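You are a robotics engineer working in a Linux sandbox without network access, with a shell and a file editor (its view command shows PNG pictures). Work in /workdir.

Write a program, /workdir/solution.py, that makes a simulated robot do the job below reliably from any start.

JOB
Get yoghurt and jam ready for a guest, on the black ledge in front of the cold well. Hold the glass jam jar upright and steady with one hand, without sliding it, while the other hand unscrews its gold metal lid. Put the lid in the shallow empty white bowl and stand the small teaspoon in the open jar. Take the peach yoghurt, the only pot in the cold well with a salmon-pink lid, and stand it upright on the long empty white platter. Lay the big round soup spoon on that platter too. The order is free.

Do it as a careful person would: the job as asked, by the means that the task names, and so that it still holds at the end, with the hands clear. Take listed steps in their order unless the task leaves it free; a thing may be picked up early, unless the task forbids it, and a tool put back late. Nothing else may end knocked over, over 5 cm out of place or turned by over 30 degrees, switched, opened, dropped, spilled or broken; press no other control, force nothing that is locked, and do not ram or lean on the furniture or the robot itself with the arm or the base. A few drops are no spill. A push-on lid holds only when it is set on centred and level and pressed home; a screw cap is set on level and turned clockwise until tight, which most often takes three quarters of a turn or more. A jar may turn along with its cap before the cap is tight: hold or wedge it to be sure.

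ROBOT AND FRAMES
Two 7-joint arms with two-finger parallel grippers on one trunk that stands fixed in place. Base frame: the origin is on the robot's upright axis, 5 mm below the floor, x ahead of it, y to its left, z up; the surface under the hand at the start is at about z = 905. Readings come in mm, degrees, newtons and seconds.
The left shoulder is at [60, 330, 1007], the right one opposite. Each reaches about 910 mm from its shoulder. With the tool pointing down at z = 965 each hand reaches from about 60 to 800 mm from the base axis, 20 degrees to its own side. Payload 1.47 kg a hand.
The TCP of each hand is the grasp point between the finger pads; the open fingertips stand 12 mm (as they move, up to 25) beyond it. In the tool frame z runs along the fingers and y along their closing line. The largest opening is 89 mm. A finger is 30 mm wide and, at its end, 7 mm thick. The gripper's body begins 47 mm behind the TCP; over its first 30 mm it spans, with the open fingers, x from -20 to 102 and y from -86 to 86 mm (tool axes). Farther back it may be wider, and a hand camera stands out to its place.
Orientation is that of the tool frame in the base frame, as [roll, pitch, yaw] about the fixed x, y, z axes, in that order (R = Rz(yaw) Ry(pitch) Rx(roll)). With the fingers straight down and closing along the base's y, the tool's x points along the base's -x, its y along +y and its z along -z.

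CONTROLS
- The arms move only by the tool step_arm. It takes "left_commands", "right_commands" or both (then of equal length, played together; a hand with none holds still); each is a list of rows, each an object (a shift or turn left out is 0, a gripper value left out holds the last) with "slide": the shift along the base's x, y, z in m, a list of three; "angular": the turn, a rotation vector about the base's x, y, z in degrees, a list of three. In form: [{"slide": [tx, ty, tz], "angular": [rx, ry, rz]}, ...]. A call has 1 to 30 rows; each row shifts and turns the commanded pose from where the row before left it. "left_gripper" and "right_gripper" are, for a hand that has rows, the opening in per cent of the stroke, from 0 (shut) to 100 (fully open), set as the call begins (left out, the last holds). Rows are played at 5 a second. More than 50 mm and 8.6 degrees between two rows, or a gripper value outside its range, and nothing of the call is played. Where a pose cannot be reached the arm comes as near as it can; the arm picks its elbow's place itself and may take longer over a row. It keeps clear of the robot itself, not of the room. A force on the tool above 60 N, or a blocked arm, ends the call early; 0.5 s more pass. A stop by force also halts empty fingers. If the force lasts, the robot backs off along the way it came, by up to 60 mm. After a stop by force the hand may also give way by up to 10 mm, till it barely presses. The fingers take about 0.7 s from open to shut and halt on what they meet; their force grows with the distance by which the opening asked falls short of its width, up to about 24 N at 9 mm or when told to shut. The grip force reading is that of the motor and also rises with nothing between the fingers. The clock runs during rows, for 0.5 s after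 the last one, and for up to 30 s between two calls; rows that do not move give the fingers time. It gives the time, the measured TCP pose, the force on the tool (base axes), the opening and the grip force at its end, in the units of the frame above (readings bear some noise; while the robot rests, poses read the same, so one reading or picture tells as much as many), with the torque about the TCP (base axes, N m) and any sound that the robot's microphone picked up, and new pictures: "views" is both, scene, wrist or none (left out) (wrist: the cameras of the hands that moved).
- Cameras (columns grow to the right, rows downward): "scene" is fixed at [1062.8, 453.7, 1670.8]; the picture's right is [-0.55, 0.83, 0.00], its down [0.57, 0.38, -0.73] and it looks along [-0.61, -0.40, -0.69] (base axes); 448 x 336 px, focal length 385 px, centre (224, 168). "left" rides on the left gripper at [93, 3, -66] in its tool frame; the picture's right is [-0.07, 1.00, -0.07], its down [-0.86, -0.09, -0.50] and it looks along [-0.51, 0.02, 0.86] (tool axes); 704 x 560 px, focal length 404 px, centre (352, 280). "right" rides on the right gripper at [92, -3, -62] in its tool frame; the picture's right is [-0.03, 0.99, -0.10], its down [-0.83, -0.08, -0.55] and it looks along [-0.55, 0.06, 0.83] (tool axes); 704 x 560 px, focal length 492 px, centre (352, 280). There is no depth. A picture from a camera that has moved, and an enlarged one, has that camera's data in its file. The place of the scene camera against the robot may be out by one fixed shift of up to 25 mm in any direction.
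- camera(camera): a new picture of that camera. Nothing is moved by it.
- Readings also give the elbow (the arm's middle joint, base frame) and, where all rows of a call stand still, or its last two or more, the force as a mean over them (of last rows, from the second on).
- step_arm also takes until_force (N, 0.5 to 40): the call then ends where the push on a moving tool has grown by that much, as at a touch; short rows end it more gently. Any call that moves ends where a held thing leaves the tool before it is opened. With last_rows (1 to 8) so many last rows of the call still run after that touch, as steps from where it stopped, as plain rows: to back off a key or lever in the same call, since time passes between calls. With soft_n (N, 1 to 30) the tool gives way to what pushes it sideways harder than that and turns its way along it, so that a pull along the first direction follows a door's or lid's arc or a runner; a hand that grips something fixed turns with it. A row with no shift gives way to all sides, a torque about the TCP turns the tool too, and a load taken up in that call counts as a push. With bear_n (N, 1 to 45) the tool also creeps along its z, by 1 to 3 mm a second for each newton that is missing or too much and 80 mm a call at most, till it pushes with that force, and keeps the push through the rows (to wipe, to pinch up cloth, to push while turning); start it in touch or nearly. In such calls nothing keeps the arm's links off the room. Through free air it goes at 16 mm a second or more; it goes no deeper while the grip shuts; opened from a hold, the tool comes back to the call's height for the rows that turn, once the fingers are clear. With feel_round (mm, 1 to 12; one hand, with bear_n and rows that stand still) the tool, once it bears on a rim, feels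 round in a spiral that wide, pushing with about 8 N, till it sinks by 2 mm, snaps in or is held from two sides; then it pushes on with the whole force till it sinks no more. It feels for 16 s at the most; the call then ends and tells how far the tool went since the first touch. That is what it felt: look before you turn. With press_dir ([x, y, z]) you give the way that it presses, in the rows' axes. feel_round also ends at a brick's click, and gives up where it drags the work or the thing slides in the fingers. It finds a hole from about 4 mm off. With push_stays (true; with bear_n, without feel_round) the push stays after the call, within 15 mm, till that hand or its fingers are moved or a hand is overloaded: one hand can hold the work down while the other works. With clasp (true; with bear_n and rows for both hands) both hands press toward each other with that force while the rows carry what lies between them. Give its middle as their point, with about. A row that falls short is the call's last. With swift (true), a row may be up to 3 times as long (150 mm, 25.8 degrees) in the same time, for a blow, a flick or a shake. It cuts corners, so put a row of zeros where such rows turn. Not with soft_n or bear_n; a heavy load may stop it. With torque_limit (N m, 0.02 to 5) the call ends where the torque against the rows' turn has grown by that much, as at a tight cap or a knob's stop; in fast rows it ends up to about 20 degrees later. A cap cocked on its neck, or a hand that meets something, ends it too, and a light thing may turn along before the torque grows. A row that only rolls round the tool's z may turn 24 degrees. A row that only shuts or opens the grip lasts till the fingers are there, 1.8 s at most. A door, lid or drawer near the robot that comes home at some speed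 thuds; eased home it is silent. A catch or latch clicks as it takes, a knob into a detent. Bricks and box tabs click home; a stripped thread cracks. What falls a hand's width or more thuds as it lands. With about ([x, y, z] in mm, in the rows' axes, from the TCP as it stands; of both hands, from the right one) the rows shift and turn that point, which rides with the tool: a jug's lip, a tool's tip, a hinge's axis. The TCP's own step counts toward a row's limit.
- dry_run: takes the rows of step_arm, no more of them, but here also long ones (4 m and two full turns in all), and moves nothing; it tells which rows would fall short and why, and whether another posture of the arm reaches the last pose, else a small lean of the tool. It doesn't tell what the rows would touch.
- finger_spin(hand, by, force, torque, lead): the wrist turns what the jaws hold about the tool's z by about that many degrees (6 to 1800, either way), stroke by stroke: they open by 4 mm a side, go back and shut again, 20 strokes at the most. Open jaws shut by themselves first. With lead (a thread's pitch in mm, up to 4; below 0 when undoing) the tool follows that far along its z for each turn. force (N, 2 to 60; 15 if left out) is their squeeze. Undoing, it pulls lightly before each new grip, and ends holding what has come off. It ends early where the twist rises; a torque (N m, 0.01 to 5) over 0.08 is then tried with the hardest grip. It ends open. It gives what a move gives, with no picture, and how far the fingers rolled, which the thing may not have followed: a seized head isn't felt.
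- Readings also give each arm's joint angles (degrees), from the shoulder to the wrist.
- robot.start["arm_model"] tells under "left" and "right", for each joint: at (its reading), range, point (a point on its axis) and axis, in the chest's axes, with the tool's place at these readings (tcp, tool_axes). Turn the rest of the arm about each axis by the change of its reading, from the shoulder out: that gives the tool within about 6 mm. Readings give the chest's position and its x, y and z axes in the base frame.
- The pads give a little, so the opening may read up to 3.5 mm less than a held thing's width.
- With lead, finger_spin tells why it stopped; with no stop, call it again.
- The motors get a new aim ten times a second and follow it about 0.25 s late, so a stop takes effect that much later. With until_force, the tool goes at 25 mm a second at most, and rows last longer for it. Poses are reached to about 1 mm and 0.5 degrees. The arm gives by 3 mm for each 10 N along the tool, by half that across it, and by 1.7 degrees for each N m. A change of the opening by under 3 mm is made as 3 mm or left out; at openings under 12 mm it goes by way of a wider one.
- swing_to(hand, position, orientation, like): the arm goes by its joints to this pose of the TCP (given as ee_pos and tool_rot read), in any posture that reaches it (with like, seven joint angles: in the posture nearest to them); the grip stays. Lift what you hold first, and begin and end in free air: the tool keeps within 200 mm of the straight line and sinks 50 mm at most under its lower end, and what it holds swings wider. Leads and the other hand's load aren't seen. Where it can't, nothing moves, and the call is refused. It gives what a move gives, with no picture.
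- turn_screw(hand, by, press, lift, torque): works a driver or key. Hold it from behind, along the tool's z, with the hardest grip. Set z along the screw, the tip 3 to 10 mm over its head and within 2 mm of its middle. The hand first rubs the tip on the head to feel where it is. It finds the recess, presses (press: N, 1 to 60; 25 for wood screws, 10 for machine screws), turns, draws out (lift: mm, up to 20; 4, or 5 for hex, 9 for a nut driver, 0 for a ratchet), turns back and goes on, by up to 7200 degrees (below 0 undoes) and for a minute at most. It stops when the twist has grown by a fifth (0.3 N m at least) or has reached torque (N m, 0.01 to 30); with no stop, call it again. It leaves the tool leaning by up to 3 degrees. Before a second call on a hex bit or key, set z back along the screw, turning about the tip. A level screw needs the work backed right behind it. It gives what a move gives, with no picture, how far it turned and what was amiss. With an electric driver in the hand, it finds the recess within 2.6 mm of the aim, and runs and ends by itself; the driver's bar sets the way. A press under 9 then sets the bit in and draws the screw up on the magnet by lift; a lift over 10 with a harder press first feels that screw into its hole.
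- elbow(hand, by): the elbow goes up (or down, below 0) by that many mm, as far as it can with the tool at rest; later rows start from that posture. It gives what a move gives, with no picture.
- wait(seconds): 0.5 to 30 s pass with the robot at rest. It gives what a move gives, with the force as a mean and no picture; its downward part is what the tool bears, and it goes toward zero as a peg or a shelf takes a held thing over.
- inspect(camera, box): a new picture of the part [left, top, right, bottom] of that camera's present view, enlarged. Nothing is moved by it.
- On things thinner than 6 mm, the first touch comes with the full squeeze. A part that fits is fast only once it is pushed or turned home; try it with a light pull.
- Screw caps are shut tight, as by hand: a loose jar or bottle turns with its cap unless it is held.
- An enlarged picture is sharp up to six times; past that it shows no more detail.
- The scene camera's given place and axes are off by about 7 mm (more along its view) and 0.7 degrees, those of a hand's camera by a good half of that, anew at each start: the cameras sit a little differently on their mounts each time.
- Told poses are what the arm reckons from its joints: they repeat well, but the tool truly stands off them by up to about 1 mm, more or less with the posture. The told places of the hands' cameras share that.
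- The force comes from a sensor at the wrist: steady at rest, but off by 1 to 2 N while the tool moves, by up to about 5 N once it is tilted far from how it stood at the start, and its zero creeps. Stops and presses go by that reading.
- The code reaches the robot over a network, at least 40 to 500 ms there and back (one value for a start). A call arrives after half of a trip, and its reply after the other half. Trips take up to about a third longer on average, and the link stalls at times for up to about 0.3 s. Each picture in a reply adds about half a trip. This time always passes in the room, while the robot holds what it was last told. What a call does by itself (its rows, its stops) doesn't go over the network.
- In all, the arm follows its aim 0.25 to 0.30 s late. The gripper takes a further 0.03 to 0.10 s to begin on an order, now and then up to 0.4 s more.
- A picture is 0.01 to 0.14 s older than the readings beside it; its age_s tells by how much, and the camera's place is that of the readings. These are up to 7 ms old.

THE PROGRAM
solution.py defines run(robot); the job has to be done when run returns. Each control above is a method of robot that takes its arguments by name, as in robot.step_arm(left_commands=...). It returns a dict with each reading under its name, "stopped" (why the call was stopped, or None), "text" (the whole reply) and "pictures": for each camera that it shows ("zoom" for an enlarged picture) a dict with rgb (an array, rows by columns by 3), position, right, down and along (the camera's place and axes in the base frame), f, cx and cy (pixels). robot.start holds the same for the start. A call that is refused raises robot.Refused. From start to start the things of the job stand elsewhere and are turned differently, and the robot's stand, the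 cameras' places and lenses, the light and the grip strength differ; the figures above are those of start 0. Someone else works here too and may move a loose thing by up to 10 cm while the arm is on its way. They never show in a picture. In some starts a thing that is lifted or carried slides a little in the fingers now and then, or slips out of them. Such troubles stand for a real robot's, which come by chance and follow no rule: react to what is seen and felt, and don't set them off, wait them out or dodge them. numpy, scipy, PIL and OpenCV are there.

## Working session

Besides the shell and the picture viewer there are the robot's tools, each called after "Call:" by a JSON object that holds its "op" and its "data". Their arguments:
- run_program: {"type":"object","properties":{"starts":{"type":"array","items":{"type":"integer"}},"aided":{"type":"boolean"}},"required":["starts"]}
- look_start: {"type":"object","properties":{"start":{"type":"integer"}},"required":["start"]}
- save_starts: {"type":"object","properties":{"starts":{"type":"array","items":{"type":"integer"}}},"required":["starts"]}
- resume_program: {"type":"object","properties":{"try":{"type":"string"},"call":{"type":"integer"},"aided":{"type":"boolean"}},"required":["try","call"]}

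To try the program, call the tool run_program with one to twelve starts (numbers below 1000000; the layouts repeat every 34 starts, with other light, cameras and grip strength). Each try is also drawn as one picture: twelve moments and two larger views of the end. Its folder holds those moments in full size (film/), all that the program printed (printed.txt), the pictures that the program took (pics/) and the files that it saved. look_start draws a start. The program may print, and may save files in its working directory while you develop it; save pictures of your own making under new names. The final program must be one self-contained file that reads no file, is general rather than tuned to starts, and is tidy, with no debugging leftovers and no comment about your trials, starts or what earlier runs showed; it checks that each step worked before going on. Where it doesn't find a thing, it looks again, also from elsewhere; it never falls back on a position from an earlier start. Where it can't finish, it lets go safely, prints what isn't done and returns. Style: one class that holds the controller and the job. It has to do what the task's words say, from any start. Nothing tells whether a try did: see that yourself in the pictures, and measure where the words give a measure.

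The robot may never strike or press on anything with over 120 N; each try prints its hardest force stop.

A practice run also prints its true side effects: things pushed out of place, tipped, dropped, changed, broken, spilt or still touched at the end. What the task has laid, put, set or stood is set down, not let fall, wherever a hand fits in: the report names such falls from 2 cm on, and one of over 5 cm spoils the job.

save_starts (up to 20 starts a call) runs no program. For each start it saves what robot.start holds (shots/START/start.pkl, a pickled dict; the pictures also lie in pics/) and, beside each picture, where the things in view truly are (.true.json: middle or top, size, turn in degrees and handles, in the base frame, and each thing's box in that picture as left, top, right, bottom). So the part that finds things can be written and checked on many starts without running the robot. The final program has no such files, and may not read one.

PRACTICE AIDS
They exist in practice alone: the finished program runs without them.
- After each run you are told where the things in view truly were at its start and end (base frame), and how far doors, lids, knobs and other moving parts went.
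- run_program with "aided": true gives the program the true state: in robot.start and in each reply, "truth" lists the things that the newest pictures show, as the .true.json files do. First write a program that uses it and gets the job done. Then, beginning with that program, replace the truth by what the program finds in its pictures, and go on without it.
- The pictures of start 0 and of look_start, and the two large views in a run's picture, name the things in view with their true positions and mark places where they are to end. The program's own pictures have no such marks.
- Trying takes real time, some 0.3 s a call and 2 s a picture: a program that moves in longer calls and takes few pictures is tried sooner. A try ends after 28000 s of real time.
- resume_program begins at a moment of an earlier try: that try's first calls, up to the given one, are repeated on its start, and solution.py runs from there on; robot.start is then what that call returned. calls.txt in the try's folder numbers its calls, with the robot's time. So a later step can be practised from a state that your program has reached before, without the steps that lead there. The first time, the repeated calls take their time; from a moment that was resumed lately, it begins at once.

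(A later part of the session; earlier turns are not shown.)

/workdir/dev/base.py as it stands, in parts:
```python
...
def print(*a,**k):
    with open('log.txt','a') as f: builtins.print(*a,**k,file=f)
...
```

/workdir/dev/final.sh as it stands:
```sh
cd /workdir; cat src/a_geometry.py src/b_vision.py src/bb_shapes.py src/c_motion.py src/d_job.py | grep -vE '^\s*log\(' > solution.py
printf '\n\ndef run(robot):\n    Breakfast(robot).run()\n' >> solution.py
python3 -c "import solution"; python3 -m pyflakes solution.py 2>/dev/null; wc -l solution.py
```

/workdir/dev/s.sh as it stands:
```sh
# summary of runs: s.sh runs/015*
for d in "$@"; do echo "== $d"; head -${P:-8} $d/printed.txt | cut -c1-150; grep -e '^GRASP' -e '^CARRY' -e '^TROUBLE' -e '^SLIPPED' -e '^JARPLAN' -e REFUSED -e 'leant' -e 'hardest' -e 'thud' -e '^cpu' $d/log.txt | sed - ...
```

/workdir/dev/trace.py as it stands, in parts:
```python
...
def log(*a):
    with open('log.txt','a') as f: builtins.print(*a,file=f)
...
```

```bash
cd /workdir && for s in 186 181 184 188; do echo == $s; grep -e "^FIND teaspoon" -e "^FIND soup" -e "^NOTE teaspoon" -e SLIPPED -e TROUBLE -e '^cpu' -e thud -e "CARRY teasp" runs/042_start$s/log.txt | sed -e 's/\.0,/,/g' -e 's/\.0\]/]/g' -e 's/, /,/g' | cut -c1-330; done
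```

```text
== 186
FIND soup spoon 11 [([337,-83,908],94,0.9),([358,-385,906],2,0.52),([481,685,907],323,0.49),([337,-83,908],94,0.91),([480,682,913],323,0.47),([407,67,913],72,0.39)]
FIND teaspoon 11 [([375,-386,907],355,0.89),([376,-386,908],355,0.89)]
NOTE teaspoon [ 375.5 -386.   906.8] 354.8 0.982 0.89
TROUBLE the soup spoon isn't where it was
FIND soup spoon 3 [([337,-130,907],94,0.93),([414,72,908],78,0.43),([408,-85,908],266,0.42),([338,-130,908],94,0.92),([421,64,913],84,0.46),([401,-85,913],273,0.43)]
NOTE teaspoon [ 375.2 -385.7  906.8] 354.8 0.982 0.91
TROUBLE the teaspoon isn't where it was
FIND teaspoon 3 [([375,-386,906],355,0.91),([345,-388,907],341,0.45),([555,-370,907],97,0.43),([375,-386,907],354,0.89),([295,-211,914],95,0.51),([554,-331,913],96,0.44)]
NOTE teaspoon [ 375.2 -385.9  905.6] 354.8 0.988 0.91
NOTE teaspoon [ 375.8 -385.8  905.6] 354.8 0.988 0.92
CARRY teaspoon right 5 [ 388. -254. 1030.] 74 top 243
NOTE teaspoon [ 388.8 -251.8  907.2] 79.2 1.0 0.0
FIND teaspoon 3 [([389,-100,910],276,0.47),([560,-115,910],254,0.47),([491,-172,909],5,0.44),([558,-117,914],254,0.49),([488,-173,914],5,0.44),([395,-100,914],270,0.43),([385,-251,907],75,0.78)]
NOTE teaspoon [ 385.5 -250.9  907. ] 75.1 0.991 0.78
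FIND teaspoon 3 [([390,-99,909],276,0.45),([560,-114,909],254,0.44),([490,-172,909],5,0.42),([489,-173,913],5,0.44),([447,-169,913],166,0.43),([558,-117,914],254,0.42),([388,-254,904],84,0.73)]
NOTE teaspoon [ 388.  -253.7  904.4] 83.7 1.005 0.73
FIND soup spoon 3 [([468,23,909],100,0.66),([407,71,909],73,0.42),([556,-103,907],254,0.4),([468,22,911],100,0.7),([413,65,913],77,0.44),([555,-99,914],251,0.41)]
cpu 31.849857401
== 181
FIND soup spoon 11 [([299,197,900],258,0.83),([449,-285,898],92,0.5),([482,414,902],350,0.4),([299,197,901],258,0.85),([391,193,907],280,0.39),([478,408,905],357,0.38)]
FIND teaspoon 11 [([444,-269,900],97,0.92),([398,182,909],263,0.53),([444,-269,901],97,0.91),([399,179,909],264,0.52),([406,358,908],91,0.5)]
NOTE teaspoon [ 444.4 -269.2  900. ] 96.6 0.995 0.92
NOTE teaspoon [ 444.8 -268.6  900. ] 96.5 0.995 0.92
TROUBLE the teaspoon isn't where it was
FIND teaspoon 3 [([444,-269,900],97,0.92),([447,-308,900],108,0.43),([446,-241,900],255,0.39),([444,-269,900],97,0.92),([453,-301,905],84,0.45),([280,-402,906],159,0.37)]
NOTE teaspoon [ 444.5 -269.1  900.4] 96.6 0.992 0.92
NOTE teaspoon [ 444.7 -269.   900.4] 96.6 0.992 0.93
CARRY teaspoon right 10 [ 276. -167. 1024.] -53 top 243
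TROUBLE the teaspoon didn't get to the jar
SLIPPED teaspoon [ 445. -269.  923.]
FIND teaspoon 3 [([445,-273,900],96,0.93),([446,-308,900],108,0.45),([272,-433,899],235,0.39),([445,-273,900],96,0.93),([451,-305,906],80,0.43),([298,-423,912],33,0.35),([446,-273,908],98,0.83),([454,-311,910],86,0.42),([387,-432,921],201,0.37),([448,-273,921],96,0.65),([518,-304,937],262,0.42),([369,-446,939],13,0.44),([278,-16
NOTE teaspoon [ 445.2 -273.   900.2] 96.4 0.994 0.93
NOTE teaspoon [ 445.5 -272.5  900.2] 96.4 0.994 0.94
CARRY teaspoon right 6 [ 276. -167. 1024.] -42 top 244
NOTE teaspoon [ 277.  -168.9  900.8] 309.3 1.0 0.0
FIND teaspoon 3 [([242,-293,900],275,0.43),([240,-326,901],76,0.39),([263,-10,898],75,0.35),([241,-326,908],77,0.37),([243,-289,903],275,0.41),([263,-10,902],75,0.36),([276,-170,901],324,0.75)]
NOTE teaspoon [ 276.1 -170.2  901.4] 324.0 1.004 0.75
FIND teaspoon 3 [([240,-305,900],276,0.42),([262,-7,898],75,0.35),([259,-54,900],74,0.33),([240,-313,905],277,0.43),([262,-9,904],74,0.31),([259,-56,905],74,0.29),([276,-168,900],322,0.81)]
NOTE teaspoon [ 275.7 -168.3  899.5] 322.3 0.997 0.81
FIND soup spoon 3 [([459,302,904],253,0.79),([403,191,903],268,0.46),([402,348,904],80,0.37),([459,301,906],253,0.79),([396,192,908],275,0.47),([401,345,908],80,0.39)]
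cpu 41.558057066
== 184
FIND soup spoon 11 [([343,256,894],270,0.85),([330,-256,896],246,0.57),([448,349,896],262,0.39),([343,256,894],270,0.86),([330,-256,900],233,0.52),([448,349,899],262,0.39)]
FIND teaspoon 11 [([320,-271,894],240,0.91),([468,514,899],86,0.48),([436,355,894],267,0.43),([320,-271,894],240,0.91),([440,332,902],257,0.52),([468,513,902],85,0.47)]
NOTE teaspoon [ 319.8 -270.6  894.1] 240.1 0.996 0.91
NOTE teaspoon [ 319.5 -270.2  894.1] 240.1 0.996 0.93
TROUBLE the teaspoon isn't where it was
FIND teaspoon 3 [([320,-270,893],240,0.93),([259,-377,895],277,0.46),([263,-333,894],73,0.45),([320,-270,894],240,0.93),([261,-376,901],277,0.47),([266,-332,899],73,0.47)]
NOTE teaspoon [ 319.8 -269.9  892.8] 240.0 1.003 0.93
NOTE teaspoon [ 319.1 -271.   892.8] 240.0 1.003 0.92
CARRY teaspoon right 8 [ 426.  188. 1017.] 98 top 244
NOTE teaspoon [425.2 190.  894.2] 100.5 1.0 0.0
FIND teaspoon 3 [([441,330,899],256,0.48),([437,354,896],264,0.43),([521,244,896],341,0.4),([441,332,904],257,0.53),([438,357,903],265,0.44),([479,259,902],162,0.42),([423,190,896],89,0.68)]
NOTE teaspoon [422.9 190.  895.8] 88.8 1.003 0.68
FIND teaspoon 3 [([440,331,899],257,0.52),([438,357,897],265,0.47),([479,259,897],162,0.42),([441,333,902],258,0.52),([438,357,901],265,0.48),([480,259,901],162,0.42),([424,190,892],92,0.73)]
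NOTE teaspoon [423.7 189.7 892.2] 92.0 0.996 0.73
FIND soup spoon 3 [([514,449,897],277,0.66),([435,344,896],272,0.41),([460,461,893],66,0.35),([515,448,899],275,0.63),([447,348,901],262,0.42),([457,501,901],70,0.4)]
cpu 45.556200165999996
== 188
FIND soup spoon 11 [([343,-61,896],271,0.93),([444,-358,893],68,0.51),([396,705,896],161,0.46),([343,-61,896],271,0.93),([445,-355,896],69,0.52),([380,409,903],9,0.36)]
FIND teaspoon 11 [([447,-342,896],73,0.91),([294,354,898],278,0.5),([447,-342,896],73,0.91),([295,357,903],278,0.53)]
NOTE teaspoon [ 447.  -341.6  896.4] 73.1 0.991 0.91
NOTE teaspoon [ 447.3 -341.4  896.4] 73.1 0.991 0.93
CARRY teaspoon right 8 [ 398. -199. 1019.] -13 top 243
NOTE teaspoon [ 399.7 -200.1  896.4] 339.7 1.0 0.0
FIND teaspoon 3 [([259,-153,896],280,0.39),([260,-101,895],76,0.37),([266,-16,893],75,0.36),([262,-154,901],280,0.39),([265,-78,903],78,0.38),([262,-104,900],75,0.37),([400,-199,898],331,0.83)]
NOTE teaspoon [ 400.4 -198.8  897.5] 331.4 0.994 0.83
FIND teaspoon 3 [([257,-154,897],280,0.42),([259,-108,895],277,0.39),([261,-67,897],277,0.37),([259,-159,902],78,0.41),([263,-65,902],276,0.39),([261,-127,903],79,0.35),([400,-198,896],330,0.84)]
NOTE teaspoon [ 399.9 -198.3  896.2] 330.1 1.001 0.84
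FIND soup spoon 3 [([398,293,896],270,0.65),([523,124,898],10,0.41),([547,148,907],283,0.47),([396,296,901],270,0.77),([368,174,904],292,0.41),([546,150,908],283,0.48)]
cpu 35.040287279
```

```bash
cd /workdir; for s in 186 181 184 188; do echo == $s; grep -B4 -m1 "^TROUBLE the teaspoon isn" runs/042_start$s/log.txt | cut -c1-140;  grep "^CONFIRM teasp" runs/042_start$s/log.txt; done; echo; for d in runs/040* runs/036* runs/02[89]*; do echo $d $(grep -A4 "^FELT teaspoon" $d/log.txt | grep "^CONFIRM teasp" | sed 's/.*\]//'); done
```

```text
== 186
232 take_flat/shift/move r 1  t 352.4 [330.0, -381.4, 934.7] [180, -12, 175] F [0.0, 0.1, 0.4] w 21.6 0.0 q [-64, -40, 47, 145, 24, 79, 150]
233 take_spoon/take_flat/snapshot r 0 {'seconds': 0.5} t 353.4 [330.0, -381.4, 934.7] [180, -12, 175] F [0.2, 0.2, 0.3] w 21.6 0.1 q [-64, -
234 take_spoon/take_flat/snapshot camera {'camera': 'right'} 
CONFIRM teaspoon [-0.2  0.1 -0. ] -0.5 0.49 seen 0.36
TROUBLE the teaspoon isn't where it was
CONFIRM teaspoon [-0.3  0.3  0. ] 0.0 0.92 seen 1.0
CONFIRM teaspoon [-0.2  0.1 -0. ] -0.5 0.49 seen 0.36
CONFIRM teaspoon [ 0.6  0.1 -0. ] 0.0 0.93 seen 1.0
CONFIRM teaspoon [-0.1  0.2 -0. ] -0.1 0.52 seen 0.37
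== 181
206 take_flat/shift/move r 1  t 320.9 [450.3, -314.3, 929.8] [-180, -12, -84] F [-0.4, -0.1, -0.2] w 21.6 0.0 q [7, -12, 1, 137, -14, 56, 10
207 take_spoon/take_flat/snapshot r 0 {'seconds': 0.5} t 321.9 [450.4, -314.3, 929.8] [-180, -12, -84] F [-0.4, -0.1, -0.4] w 21.6 0.1 q [7,
208 take_spoon/take_flat/snapshot camera {'camera': 'right'} 
CONFIRM teaspoon [-1.3  0.7 -0. ] 1.5 0.42 seen 0.33
TROUBLE the teaspoon isn't where it was
CONFIRM teaspoon [ 0.5  0.6 -0. ] -0.1 0.95 seen 1.0
CONFIRM teaspoon [-1.3  0.7 -0. ] 1.5 0.42 seen 0.33
CONFIRM teaspoon [ 0.3  0.1 -0. ] -0.1 0.95 seen 1.0
CONFIRM teaspoon [-0.6  0.2 -0. ] 0.2 0.54 seen 0.33
CONFIRM teaspoon [0.2 0.5 0. ] -0.0 0.94 seen 1.0
CONFIRM teaspoon [ 1.1  0.4 -0. ] -1.7 0.81 seen 0.22
== 184
261 take_flat/shift/move r 1  t 478.9 [342.8, -230.3, 922.1] [180, -12, 60] F [0.0, 0.7, 0.4] w 21.5 0.1 q [12, -39, 2, 161, 13, 51, -54]   
262 take_spoon/take_flat/snapshot r 0 {'seconds': 0.5} t 480.2 [342.8, -230.3, 922.1] [180, -12, 60] F [-0.2, 0.6, 0.4] w 21.5 0.1 q [12, -3
263 take_spoon/take_flat/snapshot camera {'camera': 'right'} 
CONFIRM teaspoon [-0.2 -0.8 -0. ] -0.1 0.39 seen 0.37
TROUBLE the teaspoon isn't where it was
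CONFIRM teaspoon [-0.3  0.4 -0. ] -0.0 0.95 seen 1.0
CONFIRM teaspoon [-0.2 -0.8 -0. ] -0.1 0.39 seen 0.37
CONFIRM teaspoon [-0.7 -1.1 -0. ] 0.0 0.95 seen 1.0
CONFIRM teaspoon [-0.4 -0.6 -0. ] -0.1 0.56 seen 0.36
== 188
CONFIRM teaspoon [ 0.3  0.2 -0. ] -0.0 0.94 seen 1.0
CONFIRM teaspoon [ 0.1 -0.2 -0. ] -0.5 0.65 seen 0.38

runs/040_start108 0.1 0.61 seen 0.25
runs/040_start118 0.2 0.58 seen 0.37
runs/040_start121 -0.1 0.57 seen 0.43
runs/040_start125 -0.1 0.64 seen 0.41
runs/040_start126 -1.0 0.91 seen 0.15
runs/040_start174 0.2 0.55 seen 0.32 -0.2 0.59 seen 0.3 0.3 0.64 seen 0.3 0.4 0.62 seen 0.3
runs/036_start1
runs/036_start2
runs/036_start3
runs/036_start4
runs/036_start5
runs/036_start6
runs/028_start112
runs/029_start114grep: runs/036_start1/log.txt: No such file or directory
grep: runs/036_start2/log.txt: No such file or directory
grep: runs/036_start3/log.txt: No such file or directory
grep: runs/036_start4/log.txt: No such file or directory
grep: runs/036_start5/log.txt: No such file or directory
grep: runs/036_start6/log.txt: No such file or directory
```

```bash
cd /workdir && cat > /tmp/c.py <<'EOF'
import glob,re,collections
import numpy as np
D=collections.defaultdict(list)
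for f in sorted(glob.glob('/workdir/runs/0[234]*/log.txt')):
    L=[l for l in open(f) if l[0].isupper()]
    last={}
    for i,l in enumerate(L):
        m=re.match(r'NOTE ([a-z ]+) \[(.*?)\]',l)
        if m: last[m[1]]=np.array(m[2].split(),float)
        m=re.match(r'CONFIRM ([a-z ]+) \[.*\] \S+ (\S+) seen (\S+)',l)
        if m and m[1] in('teaspoon','soup spoon','jar') and float(m[3])>0.3:
            moved=False
            if i+1<len(L) and L[i+1].startswith('TROUBLE'):
                for k in L[i+1:]:
                    n=re.match(r'NOTE '+m[1]+r' \[(.*?)\]',k)
                    if n: moved=np.linalg.norm(np.array(n[1].split(),float)-last[m[1]])>7;break
            D[m[1],float(m[3])>0.6,bool(moved)].append(float(m[2]))
for k in sorted(D):
    v=sorted(D[k]);print(k,len(v),v[:10],'...',v[-8:])
EOF
python3 /tmp/c.py
```

```text
('jar', False, False) 35 [0.49, 0.57, 0.6, 0.62, 0.65, 0.68, 0.68, 0.69, 0.69, 0.69] ... [0.75, 0.76, 0.76, 0.77, 0.78, 0.78, 0.81, 0.89]
('jar', True, False) 122 [0.65, 0.67, 0.68, 0.68, 0.69, 0.69, 0.7, 0.7, 0.7, 0.7] ... [0.85, 0.86, 0.86, 0.86, 0.87, 0.87, 0.87, 0.88]
('soup spoon', False, False) 27 [0.45, 0.54, 0.55, 0.6, 0.61, 0.65, 0.66, 0.67, 0.69, 0.69] ... [0.77, 0.78, 0.78, 0.79, 0.85, 0.87, 0.88, 0.89]
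('soup spoon', False, True) 4 [0.19, 0.23, 0.36, 0.41] ... [0.19, 0.23, 0.36, 0.41]
('soup spoon', True, False) 170 [0.47, 0.48, 0.48, 0.52, 0.55, 0.59, 0.61, 0.61, 0.61, 0.63] ... [0.95, 0.95, 0.95, 0.95, 0.95, 0.95, 0.96, 0.96]
('soup spoon', True, True) 5 [0.21, 0.35, 0.35, 0.36, 0.41] ... [0.21, 0.35, 0.35, 0.36, 0.41]
('teaspoon', False, False) 54 [0.38, 0.39, 0.39, 0.42, 0.42, 0.46, 0.46, 0.47, 0.49, 0.5] ... [0.65, 0.65, 0.65, 0.67, 0.67, 0.68, 0.75, 0.76]
('teaspoon', False, True) 1 [0.27] ... [0.27]
('teaspoon', True, False) 100 [0.48, 0.56, 0.6, 0.63, 0.63, 0.64, 0.66, 0.66, 0.69, 0.76] ... [0.96, 0.96, 0.96, 0.96, 0.96, 0.96, 0.96, 0.96]
('teaspoon', True, True) 2 [0.12, 0.24] ... [0.12, 0.24]
```

```bash
cd /workdir && sh dev/final.sh && rm -rf bak/src_043 && cp -r src bak/src_043 && cp solution.py bak/final_043.py && wc -l solution.py && grep -n "log(\|truth\|open(" solution.py | grep -v "np.log" ; awk 'length>120' solution.py | wc -l; python3 -m pyflakes solution.py 2>&1 | head; python3 -c "import solution"
```

```text
1530 solution.py
1530 solution.py
0
python3.13: No module named pyflakes
```

Call:
{"op": "run_program", "data": {"starts": [194,195,196,197,198,199,200,201,202,203,204,205]}}

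```text
start 194: the program ran to its end; ended at 600 s after 310 calls; force stops 0; side effects: none; picture: runs/043_start194/film.png
truly, at the start (base frame, mm): apricot jam jar middle [419.0, -118.0, 952.0], turned 0.0 degrees; lid middle [419.0, -118.0, 1000.0], turned 0.0 degrees; spare bowl top [390.0, -427.0, 907.0], turned 120.0 degrees; teaspoon middle [322.0, -133.0, 908.0], turned -97.0 degrees; jam top [419.0, -118.0, 905.0], turned 0.0 degrees; peach yoghurt pot middle [728.0, -250.0, 804.0], turned -20.0 degrees; spare platter middle [506.0, 333.0, 911.0], turned 82.0 degrees; soup spoon middle [389.0, 61.0, 910.0], turned 47.0 degrees; spare bowl middle [390.0, -427.0, 926.0], turned 120.0 degrees; fridge thermostat middle [284.0, -140.0, 791.0], turned to -25.0 degrees (shut -75.0, open 75.0); fridge switch middle [294.0, -55.0, 793.0], turned to 10.0 degrees (shut -10.0, open 10.0)
truly, at the end (base frame, mm): apricot jam jar middle [419.0, -118.0, 952.0], turned 0.0 degrees; lid middle [391.0, -428.0, 914.0], turned -40.0 degrees; spare bowl top [390.0, -428.0, 907.0], turned 120.0 degrees; jam top [419.0, -118.0, 905.0], turned 0.0 degrees; peach yoghurt pot middle [492.0, 242.0, 938.0], turned -5.0 degrees; spare platter middle [506.0, 333.0, 911.0], turned 82.0 degrees; soup spoon middle [496.0, 371.0, 914.0], turned 66.0 degrees; spare bowl middle [390.0, -428.0, 926.0], turned 120.0 degrees; cereal bowl middle [558.0, -688.0, 932.0], turned -140.0 degrees; foil lid middle [492.0, 239.0, 971.0], its own corners [[464.0, 218.0, 971.0], [515.0, 213.0, 971.0], [520.0, 265.0, 971.0], [469.0, 270.0, 971.0]], 100% lying open; side plate middle [455.0, 860.0, 917.0], turned -96.0 degrees; side plate middle [455.0, 860.0, 911.0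], turned -110.0 degrees
truly, parts that move: fridge thermostat turns from -75 (shut) to 75 (open) degrees: -25 at the start, -25 to -25 on the way, -25 at the end; fridge switch turns from -10 (shut) to 10 (open) degrees: 10 at the start, 10 to 10 on the way, 10 at the end; kitchen scale tare button slides from 0 (shut) to 2 (open) mm: -0 at the start, -0 to -0 on the way, -0 at the end; glass cupboard drawer slides from 0 (shut) to 475 (open) mm: 0 at the start, 0 to 0 on the way, 0 at the end
all is served

start 195: the program ran to its end; ended at 497 s after 318 calls; force stops 0; side effects: none; picture: runs/043_start195/film.png
truly, at the start (base frame, mm): apricot jam jar middle [488.0, -280.0, 952.0], turned -133.0 degrees; lid middle [488.0, -280.0, 1000.0], turned -133.0 degrees; spare bowl top [517.0, -450.0, 906.0], turned -157.0 degrees; teaspoon middle [371.0, -235.0, 907.0], turned 94.0 degrees; jam top [488.0, -280.0, 904.0], turned -133.0 degrees; peach yoghurt pot middle [786.0, -271.0, 803.0], turned -19.0 degrees; spare platter middle [536.0, 27.0, 911.0], turned -92.0 degrees; soup spoon middle [380.0, 179.0, 909.0], turned -90.0 degrees; spare bowl middle [517.0, -450.0, 925.0], turned -157.0 degrees; kitchen scale tare button middle [670.0, -475.0, 919.0], slid to -0.0 (shut 0.0, open 2.0); fridge switch middle [347.0, -87.0, 793.0], turned to 10.0 degrees (shut -10.0, open 10.0); fridge thermostat middle [339.0, -172.0, 790.0], turned to -25.0 degrees (shut -75.0, open 75.0); cereal bowl middle [638.0, -733.0, 936.0], turned -123.0 degrees; kitchen scale middle [765.0, -511.0, 909.0], turned -144.0 degrees
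truly, at the end (base frame, mm): apricot jam jar middle [487.0, -280.0, 952.0], turned -133.0 degrees; lid middle [518.0, -450.0, 913.0], turned -173.0 degrees; spare bowl top [518.0, -450.0, 906.0], turned -157.0 degrees; jam top [487.0, -280.0, 904.0], turned -133.0 degrees; peach yoghurt pot middle [532.0, -65.0, 937.0], turned -3.0 degrees; spare platter middle [536.0, 27.0, 911.0], turned -92.0 degrees; soup spoon middle [522.0, 63.0, 913.0], turned -92.0 degrees; spare bowl middle [518.0, -450.0, 925.0], turned -157.0 degrees
truly, parts that move: kitchen scale tare button slides from 0 (shut) to 2 (open) mm: -0 at the start, -0 to -0 on the way, -0 at the end; fridge switch turns from -10 (shut) to 10 (open) degrees: 10 at the start, 10 to 10 on the way, 10 at the end; fridge thermostat turns from -75 (shut) to 75 (open) degrees: -25 at the start, -25 to -25 on the way, -25 at the end; glass cupboard drawer slides from 0 (shut) to 475 (open) mm: 0 at the start, 0 to 0 on the way, 0 at the end
all is served

start 196: the program ran to its end; ended at 484 s after 303 calls; force stops 0; side effects: none; picture: runs/043_start196/film.png
truly, at the start (base frame, mm): apricot jam jar middle [355.0, -72.0, 959.0], turned -128.0 degrees; lid middle [355.0, -72.0, 1007.0], turned -128.0 degrees; spare bowl top [370.0, -421.0, 913.0], turned -39.0 degrees; teaspoon middle [501.0, -21.0, 914.0], turned -78.0 degrees; jam top [355.0, -72.0, 911.0], turned -128.0 degrees; peach yoghurt pot middle [725.0, -264.0, 810.0], turned -20.0 degrees; spare platter middle [500.0, 301.0, 918.0], turned -94.0 degrees; soup spoon middle [324.0, 289.0, 916.0], turned 97.0 degrees; spare bowl middle [370.0, -421.0, 932.0], turned -39.0 degrees; fridge thermostat middle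 [280.0, -156.0, 797.0], turned to -25.0 degrees (shut -75.0, open 75.0); fridge switch middle [289.0, -71.0, 800.0], turned to 10.0 degrees (shut -10.0, open 10.0)
truly, at the end (base frame, mm): apricot jam jar middle [355.0, -71.0, 959.0], turned -128.0 degrees; lid middle [369.0, -422.0, 920.0], turned -166.0 degrees; spare bowl top [370.0, -422.0, 913.0], turned -39.0 degrees; peach yoghurt pot middle [495.0, 210.0, 944.0], turned -19.0 degrees; spare platter middle [500.0, 301.0, 918.0], turned -94.0 degrees; soup spoon middle [488.0, 339.0, 920.0], turned 102.0 degrees; spare bowl middle [370.0, -422.0, 932.0], turned -39.0 degrees; side plate middle [445.0, 845.0, 929.0], turned -89.0 degrees; side plate middle [445.0, 845.0, 923.0], turned -95.0 degrees; side plate middle [445.0, 845.0, 917.0], turned -109.0 degrees
truly, parts that move: fridge thermostat turns from -75 (shut) to 75 (open) degrees: -25 at the start, -25 to -25 on the way, -25 at the end; fridge switch turns from -10 (shut) to 10 (open) degrees: 10 at the start, 10 to 10 on the way, 10 at the end; kitchen scale tare button slides from 0 (shut) to 2 (open) mm: -0 at the start, -0 to -0 on the way, -0 at the end; cold well thermostat turns from -75 (shut) to 75 (open) degrees: -25 at the start, -25 to -25 on the way, -25 at the end; glass cupboard drawer slides from 0 (shut) to 475 (open) mm: 0 at the start, 0 to 0 on the way, 0 at the end
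all is served

start 197: the program ran to its end; ended at 657 s after 438 calls; force stops 0; side effects: none; picture: runs/043_start197/film.png
truly, at the start (base frame, mm): apricot jam jar middle [513.0, 158.0, 950.0], turned 99.0 degrees; lid middle [513.0, 158.0, 998.0], turned 99.0 degrees; spare bowl top [410.0, -220.0, 905.0], turned 91.0 degrees; teaspoon middle [358.0, -12.0, 906.0], turned -44.0 degrees; peach yoghurt pot middle [715.0, -180.0, 802.0], turned -16.0 degrees; spare platter middle [455.0, 486.0, 909.0], turned 85.0 degrees; soup spoon middle [299.0, 372.0, 908.0], turned -95.0 degrees; spare bowl middle [410.0, -220.0, 924.0], turned 91.0 degrees; fridge switch middle [268.0, -14.0, 791.0], turned to 10.0 degrees (shut -10.0, open 10.0); foil lid middle [594.0, 56.0, 826.0], its own corners [[566.0, 51.0, 828.0], [605.0, 28.0, 835.0], [623.0, 62.0, 824.0], [585.0, 82.0, 818.0]], 100% lying open; foil lid middle [624.0, 60.0, 827.0], its own corners [[614.0, 45.0, 849.0], [636.0, 84.0, 843.0], [634.0, 75.0, 805.0], [612.0, 38.0, 812.0]], 21% lying open; foil lid middle [613.0, 99.0, 830.0], its own corners [[588.0, 97.0, 815.0], [604.0, 81.0, 854.0], [637.0, 101.0, 845.0], [620.0, 116.0, 808.0]], 64% lying open; cream cheese portion middle [631.0, 56.0, 827.0], turned 59.0 degrees; cream cheese portion middle [616.0, 93.0, 826.0], turned -41.0 degrees; foil lid middle [611.0, 129.0, 824.0], its own corners [[589.0, 148.0, 818.0], [597.0, 103.0, 815.0], [632.0, 111.0, 831.0], [623.0, 154.0, 833.0]], 100% lying open; foil lid middle [645.0, 38.0, 820.0], its own corners [[623.0, 53.0, 808.0], [629.0, 16.0, 834.0], [667.0, 24.0, 833.0], [660.0, 60.0, 808.0]], 98% lying open
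truly, at the end (base frame, mm): apricot jam jar middle [513.0, 158.0, 950.0], turned 99.0 degrees; lid middle [412.0, -219.0, 912.0], turned 58.0 degrees; spare bowl top [411.0, -220.0, 905.0], turned 91.0 degrees; peach yoghurt pot middle [447.0, 394.0, 936.0], turned -13.0 degrees; spare platter middle [455.0, 486.0, 909.0], turned 85.0 degrees; soup spoon middle [442.0, 523.0, 912.0], turned -94.0 degrees; foil lid middle [447.0, 392.0, 969.0], its own corners [[416.0, 375.0, 969.0], [467.0, 364.0, 969.0], [478.0, 414.0, 969.0], [428.0, 425.0, 969.0]], 100% lying open; kitchen scale tare button middle [567.0, -497.0, 918.0], slid to -0.0 (shut 0.0, open 2.0); side plate middle [367.0, 910.0, 940.0], turned -93.0 degrees; side plate middle [367.0, 910.0, 933.0], turned -98.0 degrees; side plate middle [367.0, 910.0, 927.0], turned -86.0 degrees; side plate middle [367.0, 910.0, 921.0], turned -86.0 degrees; spare bowl middle [411.0, -220.0, 924.0], turned 91.0 degrees
truly, parts that move: fridge switch turns from -10 (shut) to 10 (open) degrees: 10 at the start, 10 to 10 on the way, 10 at the end; kitchen scale tare button slides from 0 (shut) to 2 (open) mm: -0 at the start, -0 to -0 on the way, -0 at the end; fridge thermostat turns from -75 (shut) to 75 (open) degrees: -25 at the start, -25 to -25 on the way, -25 at the end
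the soup spoon isn't where it was
the teaspoon isn't where it was
all is served

start 198: the program ran to its end; ended at 469 s after 309 calls; force stops 0; side effects: none; picture: runs/043_start198/film.png
truly, at the start (base frame, mm): apricot jam jar middle [559.0, -69.0, 959.0], turned -163.0 degrees; lid middle [559.0, -69.0, 1008.0], turned -88.0 degrees; spare bowl top [547.0, -434.0, 914.0], turned 167.0 degrees; teaspoon middle [567.0, -232.0, 915.0], turned -42.0 degrees; jam top [559.0, -69.0, 912.0], turned -163.0 degrees; peach yoghurt pot middle [785.0, -170.0, 811.0], turned -12.0 degrees; spare platter middle [477.0, 153.0, 918.0], turned -84.0 degrees; soup spoon middle [332.0, 111.0, 917.0], turned 98.0 degrees; fridge thermostat middle [329.0, -125.0, 798.0], turned to -25.0 degrees (shut -75.0, open 75.0); spare bowl middle [547.0, -434.0, 933.0], turned 167.0 degrees
truly, at the end (base frame, mm): apricot jam jar middle [559.0, -69.0, 959.0], turned -163.0 degrees; lid middle [547.0, -434.0, 921.0], turned 148.0 degrees; spare bowl top [547.0, -434.0, 914.0], turned 167.0 degrees; jam top [559.0, -69.0, 912.0], turned -163.0 degrees; peach yoghurt pot middle [486.0, 64.0, 945.0], turned 15.0 degrees; spare platter middle [477.0, 153.0, 918.0], turned -84.0 degrees; soup spoon middle [456.0, 185.0, 921.0], turned 96.0 degrees; spare bowl middle [547.0, -434.0, 933.0], turned 167.0 degrees
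truly, parts that move: fridge thermostat turns from -75 (shut) to 75 (open) degrees: -25 at the start, -25 to -25 on the way, -25 at the end; fridge switch turns from -10 (shut) to 10 (open) degrees: 10 at the start, 10 to 10 on the way, 10 at the end; kitchen scale tare button slides from 0 (shut) to 2 (open) mm: -0 at the start, -0 to -0 on the way, -0 at the end; glass cupboard drawer slides from 0 (shut) to 475 (open) mm: 0 at the start, 0 to 0 on the way, 0 at the end
all is served

start 199: the program ran to its end; ended at 643 s after 343 calls; force stops 0; side effects: none; picture: runs/043_start199/film.png
truly, at the start (base frame, mm): apricot jam jar middle [345.0, 96.0, 960.0], turned 155.0 degrees; lid middle [345.0, 96.0, 1008.0], turned 155.0 degrees; spare bowl top [410.0, -472.0, 914.0], turned -50.0 degrees; teaspoon middle [490.0, -134.0, 915.0], turned 164.0 degrees; peach yoghurt pot middle [739.0, -294.0, 811.0], turned -21.0 degrees; spare platter middle [537.0, 383.0, 919.0], turned 81.0 degrees; soup spoon middle [392.0, 459.0, 918.0], turned -93.0 degrees; fridge switch middle [308.0, -93.0, 801.0], turned to 10.0 degrees (shut -10.0, open 10.0); cold well thermostat middle [320.0, 341.0, 798.0], turned to -25.0 degrees (shut -75.0, open 75.0); foil lid middle [639.0, -49.0, 836.0], its own corners [[610.0, -52.0, 838.0], [647.0, -78.0, 845.0], [667.0, -46.0, 834.0], [631.0, -23.0, 828.0]], 100% lying open; foil lid middle [660.0, -8.0, 840.0], its own corners [[636.0, -8.0, 825.0], [651.0, -25.0, 864.0], [685.0, -8.0, 855.0], [669.0, 8.0, 818.0]], 64% lying open
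truly, at the end (base frame, mm): apricot jam jar middle [345.0, 96.0, 960.0], turned 154.0 degrees; lid middle [410.0, -472.0, 921.0], turned 114.0 degrees; spare bowl top [410.0, -472.0, 914.0], turned -50.0 degrees; peach yoghurt pot middle [522.0, 292.0, 945.0], turned -20.0 degrees; spare platter middle [537.0, 383.0, 919.0], turned 81.0 degrees; soup spoon middle [527.0, 420.0, 922.0], turned -99.0 degrees; spare bowl middle [410.0, -472.0, 933.0], turned -50.0 degrees; foil lid middle [521.0, 290.0, 979.0], its own corners [[489.0, 277.0, 979.0], [537.0, 259.0, 979.0], [555.0, 308.0, 979.0], [507.0, 326.0, 979.0]], 100% lying open; side plate middle [481.0, 820.0, 918.0], turned -110.0 degrees
truly, parts that move: fridge switch turns from -10 (shut) to 10 (open) degrees: 10 at the start, 10 to 10 on the way, 10 at the end; cold well thermostat turns from -75 (shut) to 75 (open) degrees: -25 at the start, -25 to -25 on the way, -25 at the end; kitchen scale tare button slides from 0 (shut) to 2 (open) mm: -0 at the start, -0 to -0 on the way, -0 at the end; glass cupboard drawer slides from 0 (shut) to 475 (open) mm: 0 at the start, 0 to 0 on the way, 0 at the end
all is served

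start 200: the program ran to its end; ended at 518 s after 347 calls; force stops 0; side effects: none; picture: runs/043_start200/film.png
truly, at the start (base frame, mm): apricot jam jar middle [539.0, 63.0, 946.0], turned 41.0 degrees; lid middle [539.0, 63.0, 994.0], turned 103.0 degrees; spare bowl top [320.0, -458.0, 900.0], turned 145.0 degrees; teaspoon middle [380.0, -204.0, 901.0], turned 157.0 degrees; jam top [539.0, 63.0, 898.0], turned 41.0 degrees; peach yoghurt pot middle [692.0, -369.0, 797.0], turned -25.0 degrees; spare platter middle [504.0, 296.0, 905.0], turned 83.0 degrees; soup spoon middle [418.0, -15.0, 904.0], turned 78.0 degrees; fridge switch middle [276.0, -138.0, 787.0], turned to 10.0 degrees (shut -10.0, open 10.0); foil lid middle [609.0, -118.0, 822.0], its own corners [[581.0, -119.0, 824.0], [615.0, -147.0, 831.0], [638.0, -117.0, 820.0], [604.0, -91.0, 814.0]], 100% lying open; spare bowl middle [320.0, -458.0, 919.0], turned 145.0 degrees; foil lid middle [634.0, -78.0, 826.0], its own corners [[610.0, -77.0, 811.0], [623.0, -95.0, 850.0], [658.0, -80.0, 841.0], [644.0, -63.0, 804.0]], 64% lying open; foil lid middle [639.0, -119.0, 822.0], its own corners [[627.0, -132.0, 844.0], [655.0, -97.0, 839.0], [652.0, -105.0, 800.0], [624.0, -139.0, 807.0]], 21% lying open; cream cheese portion middle [636.0, -85.0, 822.0], turned -50.0 degrees; cream cheese portion middle [645.0, -124.0, 823.0], turned 51.0 degrees; foil lid middle [636.0, -48.0, 820.0], its own corners [[618.0, -27.0, 813.0], [619.0, -72.0, 810.0], [655.0, -70.0, 826.0], [652.0, -26.0, 829.0]], 100% lying open
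truly, at the end (base frame, mm): apricot jam jar middle [540.0, 61.0, 946.0], turned 40.0 degrees; lid middle [320.0, -456.0, 907.0], turned -15.0 degrees; spare bowl top [319.0, -458.0, 900.0], turned 145.0 degrees; teaspoon middle [550.0, 52.0, 966.0], turned 131.0 degrees; peach yoghurt pot middle [493.0, 208.0, 931.0], turned -23.0 degrees; spare platter middle [504.0, 296.0, 905.0], turned 83.0 degrees; soup spoon middle [492.0, 333.0, 908.0], turned 83.0 degrees; spare bowl middle [319.0, -458.0, 919.0], turned 145.0 degrees; kitchen scale tare button middle [540.0, -651.0, 913.0], slid to -0.0 (shut 0.0, open 2.0); side plate middle [513.0, 760.0, 904.0], turned -115.0 degrees; cereal bowl middle [480.0, -831.0, 927.0], turned -51.0 degrees
truly, parts that move: fridge switch turns from -10 (shut) to 10 (open) degrees: 10 at the start, 10 to 10 on the way, 10 at the end; cold well thermostat turns from -75 (shut) to 75 (open) degrees: -25 at the start, -25 to -25 on the way, -25 at the end; kitchen scale tare button slides from 0 (shut) to 2 (open) mm: -0 at the start, -0 to -0 on the way, -0 at the end
the teaspoon isn't where it was
all is served

start 201: the program ran to its end; ended at 568 s after 337 calls; force stops 0; side effects: none; picture: runs/043_start201/film.png
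truly, at the start (base frame, mm): apricot jam jar middle [327.0, 89.0, 955.0], turned -127.0 degrees; lid middle [327.0, 89.0, 1004.0], turned -58.0 degrees; spare bowl top [449.0, -240.0, 909.0], turned 106.0 degrees; teaspoon middle [382.0, -35.0, 910.0], turned 153.0 degrees; peach yoghurt pot middle [717.0, -287.0, 806.0], turned -21.0 degrees; spare platter middle [480.0, 382.0, 914.0], turned -93.0 degrees; soup spoon middle [330.0, 254.0, 913.0], turned 78.0 degrees; spare bowl middle [449.0, -240.0, 928.0], turned 106.0 degrees; cold well thermostat middle [300.0, 350.0, 793.0], turned to -25.0 degrees (shut -75.0, open 75.0); cooling switch middle [312.0, 435.0, 796.0], turned to 10.0 degrees (shut -10.0, open 10.0); fridge switch middle [286.0, -84.0, 796.0], turned to 10.0 degrees (shut -10.0, open 10.0); fridge thermostat middle [274.0, -169.0, 793.0], turned to -25.0 degrees (shut -75.0, open 75.0)
truly, at the end (base frame, mm): apricot jam jar middle [327.0, 89.0, 955.0], turned -127.0 degrees; lid middle [449.0, -237.0, 916.0], turned -177.0 degrees; spare bowl top [449.0, -238.0, 909.0], turned 106.0 degrees; teaspoon middle [328.0, 88.0, 970.0], turned 171.0 degrees; peach yoghurt pot middle [475.0, 289.0, 940.0], turned -17.0 degrees; spare platter middle [480.0, 382.0, 914.0], turned -93.0 degrees; soup spoon middle [466.0, 417.0, 917.0], turned 72.0 degrees; foil lid middle [474.0, 287.0, 974.0], its own corners [[442.0, 273.0, 974.0], [491.0, 257.0, 974.0], [507.0, 306.0, 974.0], [458.0, 322.0, 974.0]], 100% lying open; side plate middle [463.0, 828.0, 944.0], turned -98.0 degrees; side plate middle [462.0, 828.0, 938.0], turned -103.0 degrees; side plate middle [463.0, 828.0, 932.0], turned -91.0 degrees; side plate middle [463.0, 828.0, 926.0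], turned -90.0 degrees; side plate middle [463.0, 828.0, 920.0], turned -97.0 degrees; side plate middle [463.0, 828.0, 913.0], turned -111.0 degrees; cold well thermostat middle [300.0, 350.0, 793.0], turned to -25.0 degrees (shut -75.0, open 75.0)
truly, parts that move: cold well thermostat turns from -75 (shut) to 75 (open) degrees: -25 at the start, -25 to -25 on the way, -25 at the end; cooling switch turns from -10 (shut) to 10 (open) degrees: 10 at the start, 10 to 10 on the way, 10 at the end; fridge switch turns from -10 (shut) to 10 (open) degrees: 10 at the start, 10 to 10 on the way, 10 at the end; fridge thermostat turns from -75 (shut) to 75 (open) degrees: -25 at the start, -25 to -25 on the way, -25 at the end; kitchen scale tare button slides from 0 (shut) to 2 (open) mm: -0 at the start, -0 to -0 on the way, -0 at the end
all is served

start 202: the program ran to its end; ended at 465 s after 320 calls; force stops 0; side effects: none; picture: runs/043_start202/film.png
truly, at the start (base frame, mm): apricot jam jar middle [333.0, -48.0, 950.0], turned 81.0 degrees; lid middle [333.0, -48.0, 998.0], turned 81.0 degrees; spare bowl top [456.0, -418.0, 904.0], turned 50.0 degrees; teaspoon middle [502.0, -75.0, 906.0], turned -67.0 degrees; peach yoghurt pot middle [735.0, -235.0, 801.0], turned -13.0 degrees; spare platter middle [418.0, 336.0, 909.0], turned -85.0 degrees; soup spoon middle [292.0, 176.0, 908.0], turned 95.0 degrees; spare bowl middle [456.0, -418.0, 923.0], turned 50.0 degrees; fridge thermostat middle [281.0, -176.0, 789.0], turned to -25.0 degrees (shut -75.0, open 75.0)
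truly, at the end (base frame, mm): apricot jam jar middle [334.0, -47.0, 950.0], turned 81.0 degrees; lid middle [456.0, -417.0, 911.0], turned 41.0 degrees; spare bowl top [456.0, -417.0, 904.0], turned 51.0 degrees; teaspoon middle [333.0, -46.0, 965.0], turned -61.0 degrees; peach yoghurt pot middle [427.0, 244.0, 935.0], turned -13.0 degrees; spare platter middle [418.0, 336.0, 909.0], turned -85.0 degrees; soup spoon middle [400.0, 369.0, 912.0], turned 95.0 degrees; spare bowl middle [456.0, -417.0, 923.0], turned 51.0 degrees; side plate middle [338.0, 837.0, 939.0], turned -90.0 degrees; side plate middle [338.0, 837.0, 933.0], turned -95.0 degrees; side plate middle [338.0, 837.0, 927.0], turned -83.0 degrees; side plate middle [338.0, 837.0, 921.0], turned -83.0 degrees; side plate middle [338.0, 837.0, 915.0], turned -89.0 degrees; side plate middle [338.0, 837.0, 908.0], turned -103.0 degrees; foil lid middle [426.0, 241.0, 969.0], its own corners [[396.0, 225.0, 969.0], [446.0, 213.0, 969.0], [458.0, 263.0, 969.0], [408.0, 275.0, 969.0]], 100% lying open
truly, parts that move: fridge thermostat turns from -75 (shut) to 75 (open) degrees: -25 at the start, -25 to -25 on the way, -25 at the end; kitchen scale tare button slides from 0 (shut) to 2 (open) mm: -0 at the start, -0 to -0 on the way, -0 at the end; canopy light switch turns from -10 (shut) to 10 (open) degrees: 10 at the start, 10 to 10 on the way, 10 at the end; cooling switch turns from -10 (shut) to 10 (open) degrees: 10 at the start, 10 to 10 on the way, 10 at the end; fridge switch turns from -10 (shut) to 10 (open) degrees: 10 at the start, 10 to 10 on the way, 10 at the end; cold well thermostat turns from -75 (shut) to 75 (open) degrees: -25 at the start, -25 to -25 on the way, -25 at the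 end
all is served

start 203: the program ran to its end; ended at 625 s after 343 calls; force stops 0; side effects: none; picture: runs/043_start203/film.png
truly, at the start (base frame, mm): apricot jam jar middle [370.0, 109.0, 949.0], turned -79.0 degrees; lid middle [370.0, 109.0, 997.0], turned -79.0 degrees; spare bowl top [507.0, -100.0, 903.0], turned -51.0 degrees; teaspoon middle [496.0, 73.0, 905.0], turned 41.0 degrees; jam top [370.0, 109.0, 901.0], turned -79.0 degrees; peach yoghurt pot middle [793.0, -169.0, 800.0], turned -15.0 degrees; spare platter middle [505.0, 466.0, 908.0], turned -81.0 degrees; soup spoon middle [347.0, 412.0, 907.0], turned 104.0 degrees; spare bowl middle [507.0, -100.0, 922.0], turned -51.0 degrees; fridge switch middle [343.0, -14.0, 790.0], turned to 10.0 degrees (shut -10.0, open 10.0); fridge thermostat middle [340.0, -99.0, 788.0], turned to -25.0 degrees (shut -75.0, open 75.0); cold well thermostat middle [311.0, 420.0, 788.0], turned to -25.0 degrees (shut -75.0, open 75.0)
truly, at the end (base frame, mm): apricot jam jar middle [370.0, 109.0, 949.0], turned -79.0 degrees; lid middle [508.0, -99.0, 910.0], turned -120.0 degrees; spare bowl top [508.0, -99.0, 903.0], turned -51.0 degrees; jam top [370.0, 109.0, 901.0], turned -79.0 degrees; peach yoghurt pot middle [520.0, 376.0, 934.0], turned -16.0 degrees; spare platter middle [505.0, 466.0, 908.0], turned -81.0 degrees; soup spoon middle [485.0, 498.0, 911.0], turned 99.0 degrees; foil lid middle [519.0, 373.0, 968.0], its own corners [[488.0, 358.0, 968.0], [537.0, 344.0, 968.0], [552.0, 393.0, 968.0], [502.0, 408.0, 968.0]], 100% lying open; canopy light switch middle [310.0, 581.0, 790.0], turned to 10.0 degrees (shut -10.0, open 10.0); cooling switch middle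 [314.0, 506.0, 790.0], turned to 10.0 degrees (shut -10.0, open 10.0); cold well thermostat middle [311.0, 420.0, 788.0], turned to -25.0 degrees (shut -75.0, open 75.0)
truly, parts that move: fridge switch turns from -10 (shut) to 10 (open) degrees: 10 at the start, 10 to 10 on the way, 10 at the end; fridge thermostat turns from -75 (shut) to 75 (open) degrees: -25 at the start, -25 to -25 on the way, -25 at the end; cold well thermostat turns from -75 (shut) to 75 (open) degrees: -25 at the start, -25 to -25 on the way, -25 at the end; cooling switch turns from -10 (shut) to 10 (open) degrees: 10 at the start, 10 to 10 on the way, 10 at the end; canopy light switch turns from -10 (shut) to 10 (open) degrees: 10 at the start, 10 to 10 on the way, 10 at the end; kitchen scale tare button slides from 0 (shut) to 2 (open) mm: -0 at the start, -0 to -0 on the way, -0 at the end; glass cupboard drawer slides from 0 (shut) to 475 (open) mm: 0 at the start, 0 to 0 on the way, 0 at the end
all is served

start 204: the program ran to its end; ended at 603 s after 340 calls; force stops 0; side effects: none; picture: runs/043_start204/film.png
truly, at the start (base frame, mm): apricot jam jar middle [551.0, 44.0, 956.0], turned 161.0 degrees; lid middle [551.0, 44.0, 1004.0], turned 161.0 degrees; spare bowl top [476.0, -377.0, 911.0], turned 2.0 degrees; teaspoon middle [482.0, -205.0, 912.0], turned -68.0 degrees; jam top [551.0, 44.0, 909.0], turned 161.0 degrees; peach yoghurt pot middle [748.0, -274.0, 808.0], turned -23.0 degrees; spare platter middle [499.0, 369.0, 915.0], turned -19.0 degrees; soup spoon middle [417.0, 173.0, 914.0], turned -179.0 degrees; spare bowl middle [476.0, -377.0, 930.0], turned 2.0 degrees; fridge thermostat middle [310.0, -140.0, 795.0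], turned to -25.0 degrees (shut -75.0, open 75.0); fridge switch middle [324.0, -56.0, 798.0], turned to 10.0 degrees (shut -10.0, open 10.0); cold well thermostat middle [354.0, 378.0, 795.0], turned to -25.0 degrees (shut -75.0, open 75.0)
truly, at the end (base frame, mm): apricot jam jar middle [550.0, 43.0, 956.0], turned 160.0 degrees; lid middle [478.0, -379.0, 918.0], turned 121.0 degrees; spare bowl top [476.0, -378.0, 911.0], turned 2.0 degrees; teaspoon middle [550.0, 44.0, 972.0], turned -76.0 degrees; peach yoghurt pot middle [413.0, 398.0, 942.0], turned -22.0 degrees; spare platter middle [499.0, 369.0, 915.0], turned -19.0 degrees; soup spoon middle [529.0, 343.0, 918.0], turned 175.0 degrees; foil lid middle [412.0, 396.0, 975.0], its own corners [[379.0, 384.0, 975.0], [427.0, 365.0, 975.0], [446.0, 412.0, 975.0], [398.0, 432.0, 975.0]], 100% lying open; spare bowl middle [476.0, -378.0, 930.0], turned 2.0 degrees
truly, parts that move: fridge thermostat turns from -75 (shut) to 75 (open) degrees: -25 at the start, -25 to -25 on the way, -25 at the end; fridge switch turns from -10 (shut) to 10 (open) degrees: 10 at the start, 10 to 10 on the way, 10 at the end; cold well thermostat turns from -75 (shut) to 75 (open) degrees: -25 at the start, -25 to -25 on the way, -25 at the end; kitchen scale tare button slides from 0 (shut) to 2 (open) mm: -0 at the start, -0 to -0 on the way, -0 at the end
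all is served

start 205: the program ran to its end; ended at 463 s after 301 calls; force stops 0; side effects: none; picture: runs/043_start205/film.png
truly, at the start (base frame, mm): apricot jam jar middle [368.0, 104.0, 946.0], turned -22.0 degrees; lid middle [368.0, 104.0, 995.0], turned 9.0 degrees; spare bowl top [441.0, -251.0, 901.0], turned -68.0 degrees; teaspoon middle [389.0, -67.0, 902.0], turned -146.0 degrees; jam top [368.0, 104.0, 899.0], turned -22.0 degrees; peach yoghurt pot middle [734.0, -216.0, 798.0], turned -14.0 degrees; spare platter middle [420.0, 366.0, 905.0], turned -86.0 degrees; soup spoon middle [293.0, 319.0, 904.0], turned -88.0 degrees; spare bowl middle [441.0, -251.0, 920.0], turned -68.0 degrees; cold well thermostat middle [241.0, 364.0, 785.0], turned to -25.0 degrees (shut -75.0, open 75.0); fridge switch middle [281.0, -69.0, 787.0], turned to 10.0 degrees (shut -10.0, open 10.0); foil lid middle [605.0, 14.0, 822.0], its own corners [[577.0, 8.0, 824.0], [616.0, -13.0, 831.0], [633.0, 21.0, 820.0], [594.0, 40.0, 814.0]], 100% lying open; cream cheese portion middle [605.0, 12.0, 814.0], turned -26.0 degrees; foil lid middle [621.0, 58.0, 826.0], its own corners [[597.0, 55.0, 811.0], [614.0, 40.0, 850.0], [646.0, 61.0, 841.0], [628.0, 75.0, 804.0]], 64% lying open
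truly, at the end (base frame, mm): apricot jam jar middle [368.0, 104.0, 946.0], turned -22.0 degrees; lid middle [440.0, -250.0, 908.0], turned 159.0 degrees; spare bowl top [440.0, -250.0, 901.0], turned -68.0 degrees; jam top [368.0, 104.0, 899.0], turned -22.0 degrees; peach yoghurt pot middle [427.0, 275.0, 932.0], turned 1.0 degrees; spare platter middle [420.0, 366.0, 905.0], turned -86.0 degrees; soup spoon middle [402.0, 400.0, 908.0], turned -86.0 degrees; foil lid middle [427.0, 272.0, 965.0], its own corners [[402.0, 248.0, 965.0], [453.0, 250.0, 965.0], [452.0, 301.0, 965.0], [400.0, 300.0, 965.0]], 100% lying open; side plate middle [343.0, 858.0, 936.0], turned -91.0 degrees; side plate middle [343.0, 858.0, 929.0], turned -96.0 degrees; side plate middle [343.0, 858.0, 923.0], turned -84.0 degrees; side plate middle [343.0, 858.0, 917.0], turned -83.0 degrees; side plate middle [343.0, 858.0, 911.0], turned -90.0 degrees; side plate middle [343.0, 858.0, 905.0], turned -104.0 degrees; spare bowl middle [440.0, -250.0, 920.0], turned -68.0 degrees
truly, parts that move: cold well thermostat turns from -75 (shut) to 75 (open) degrees: -25 at the start, -25 to -25 on the way, -25 at the end; fridge switch turns from -10 (shut) to 10 (open) degrees: 10 at the start, 10 to 10 on the way, 10 at the end; kitchen scale tare button slides from 0 (shut) to 2 (open) mm: -0 at the start, -0 to -0 on the way, -0 at the end; fridge thermostat turns from -75 (shut) to 75 (open) degrees: -25 at the start, -25 to -25 on the way, -25 at the end
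all is served
```

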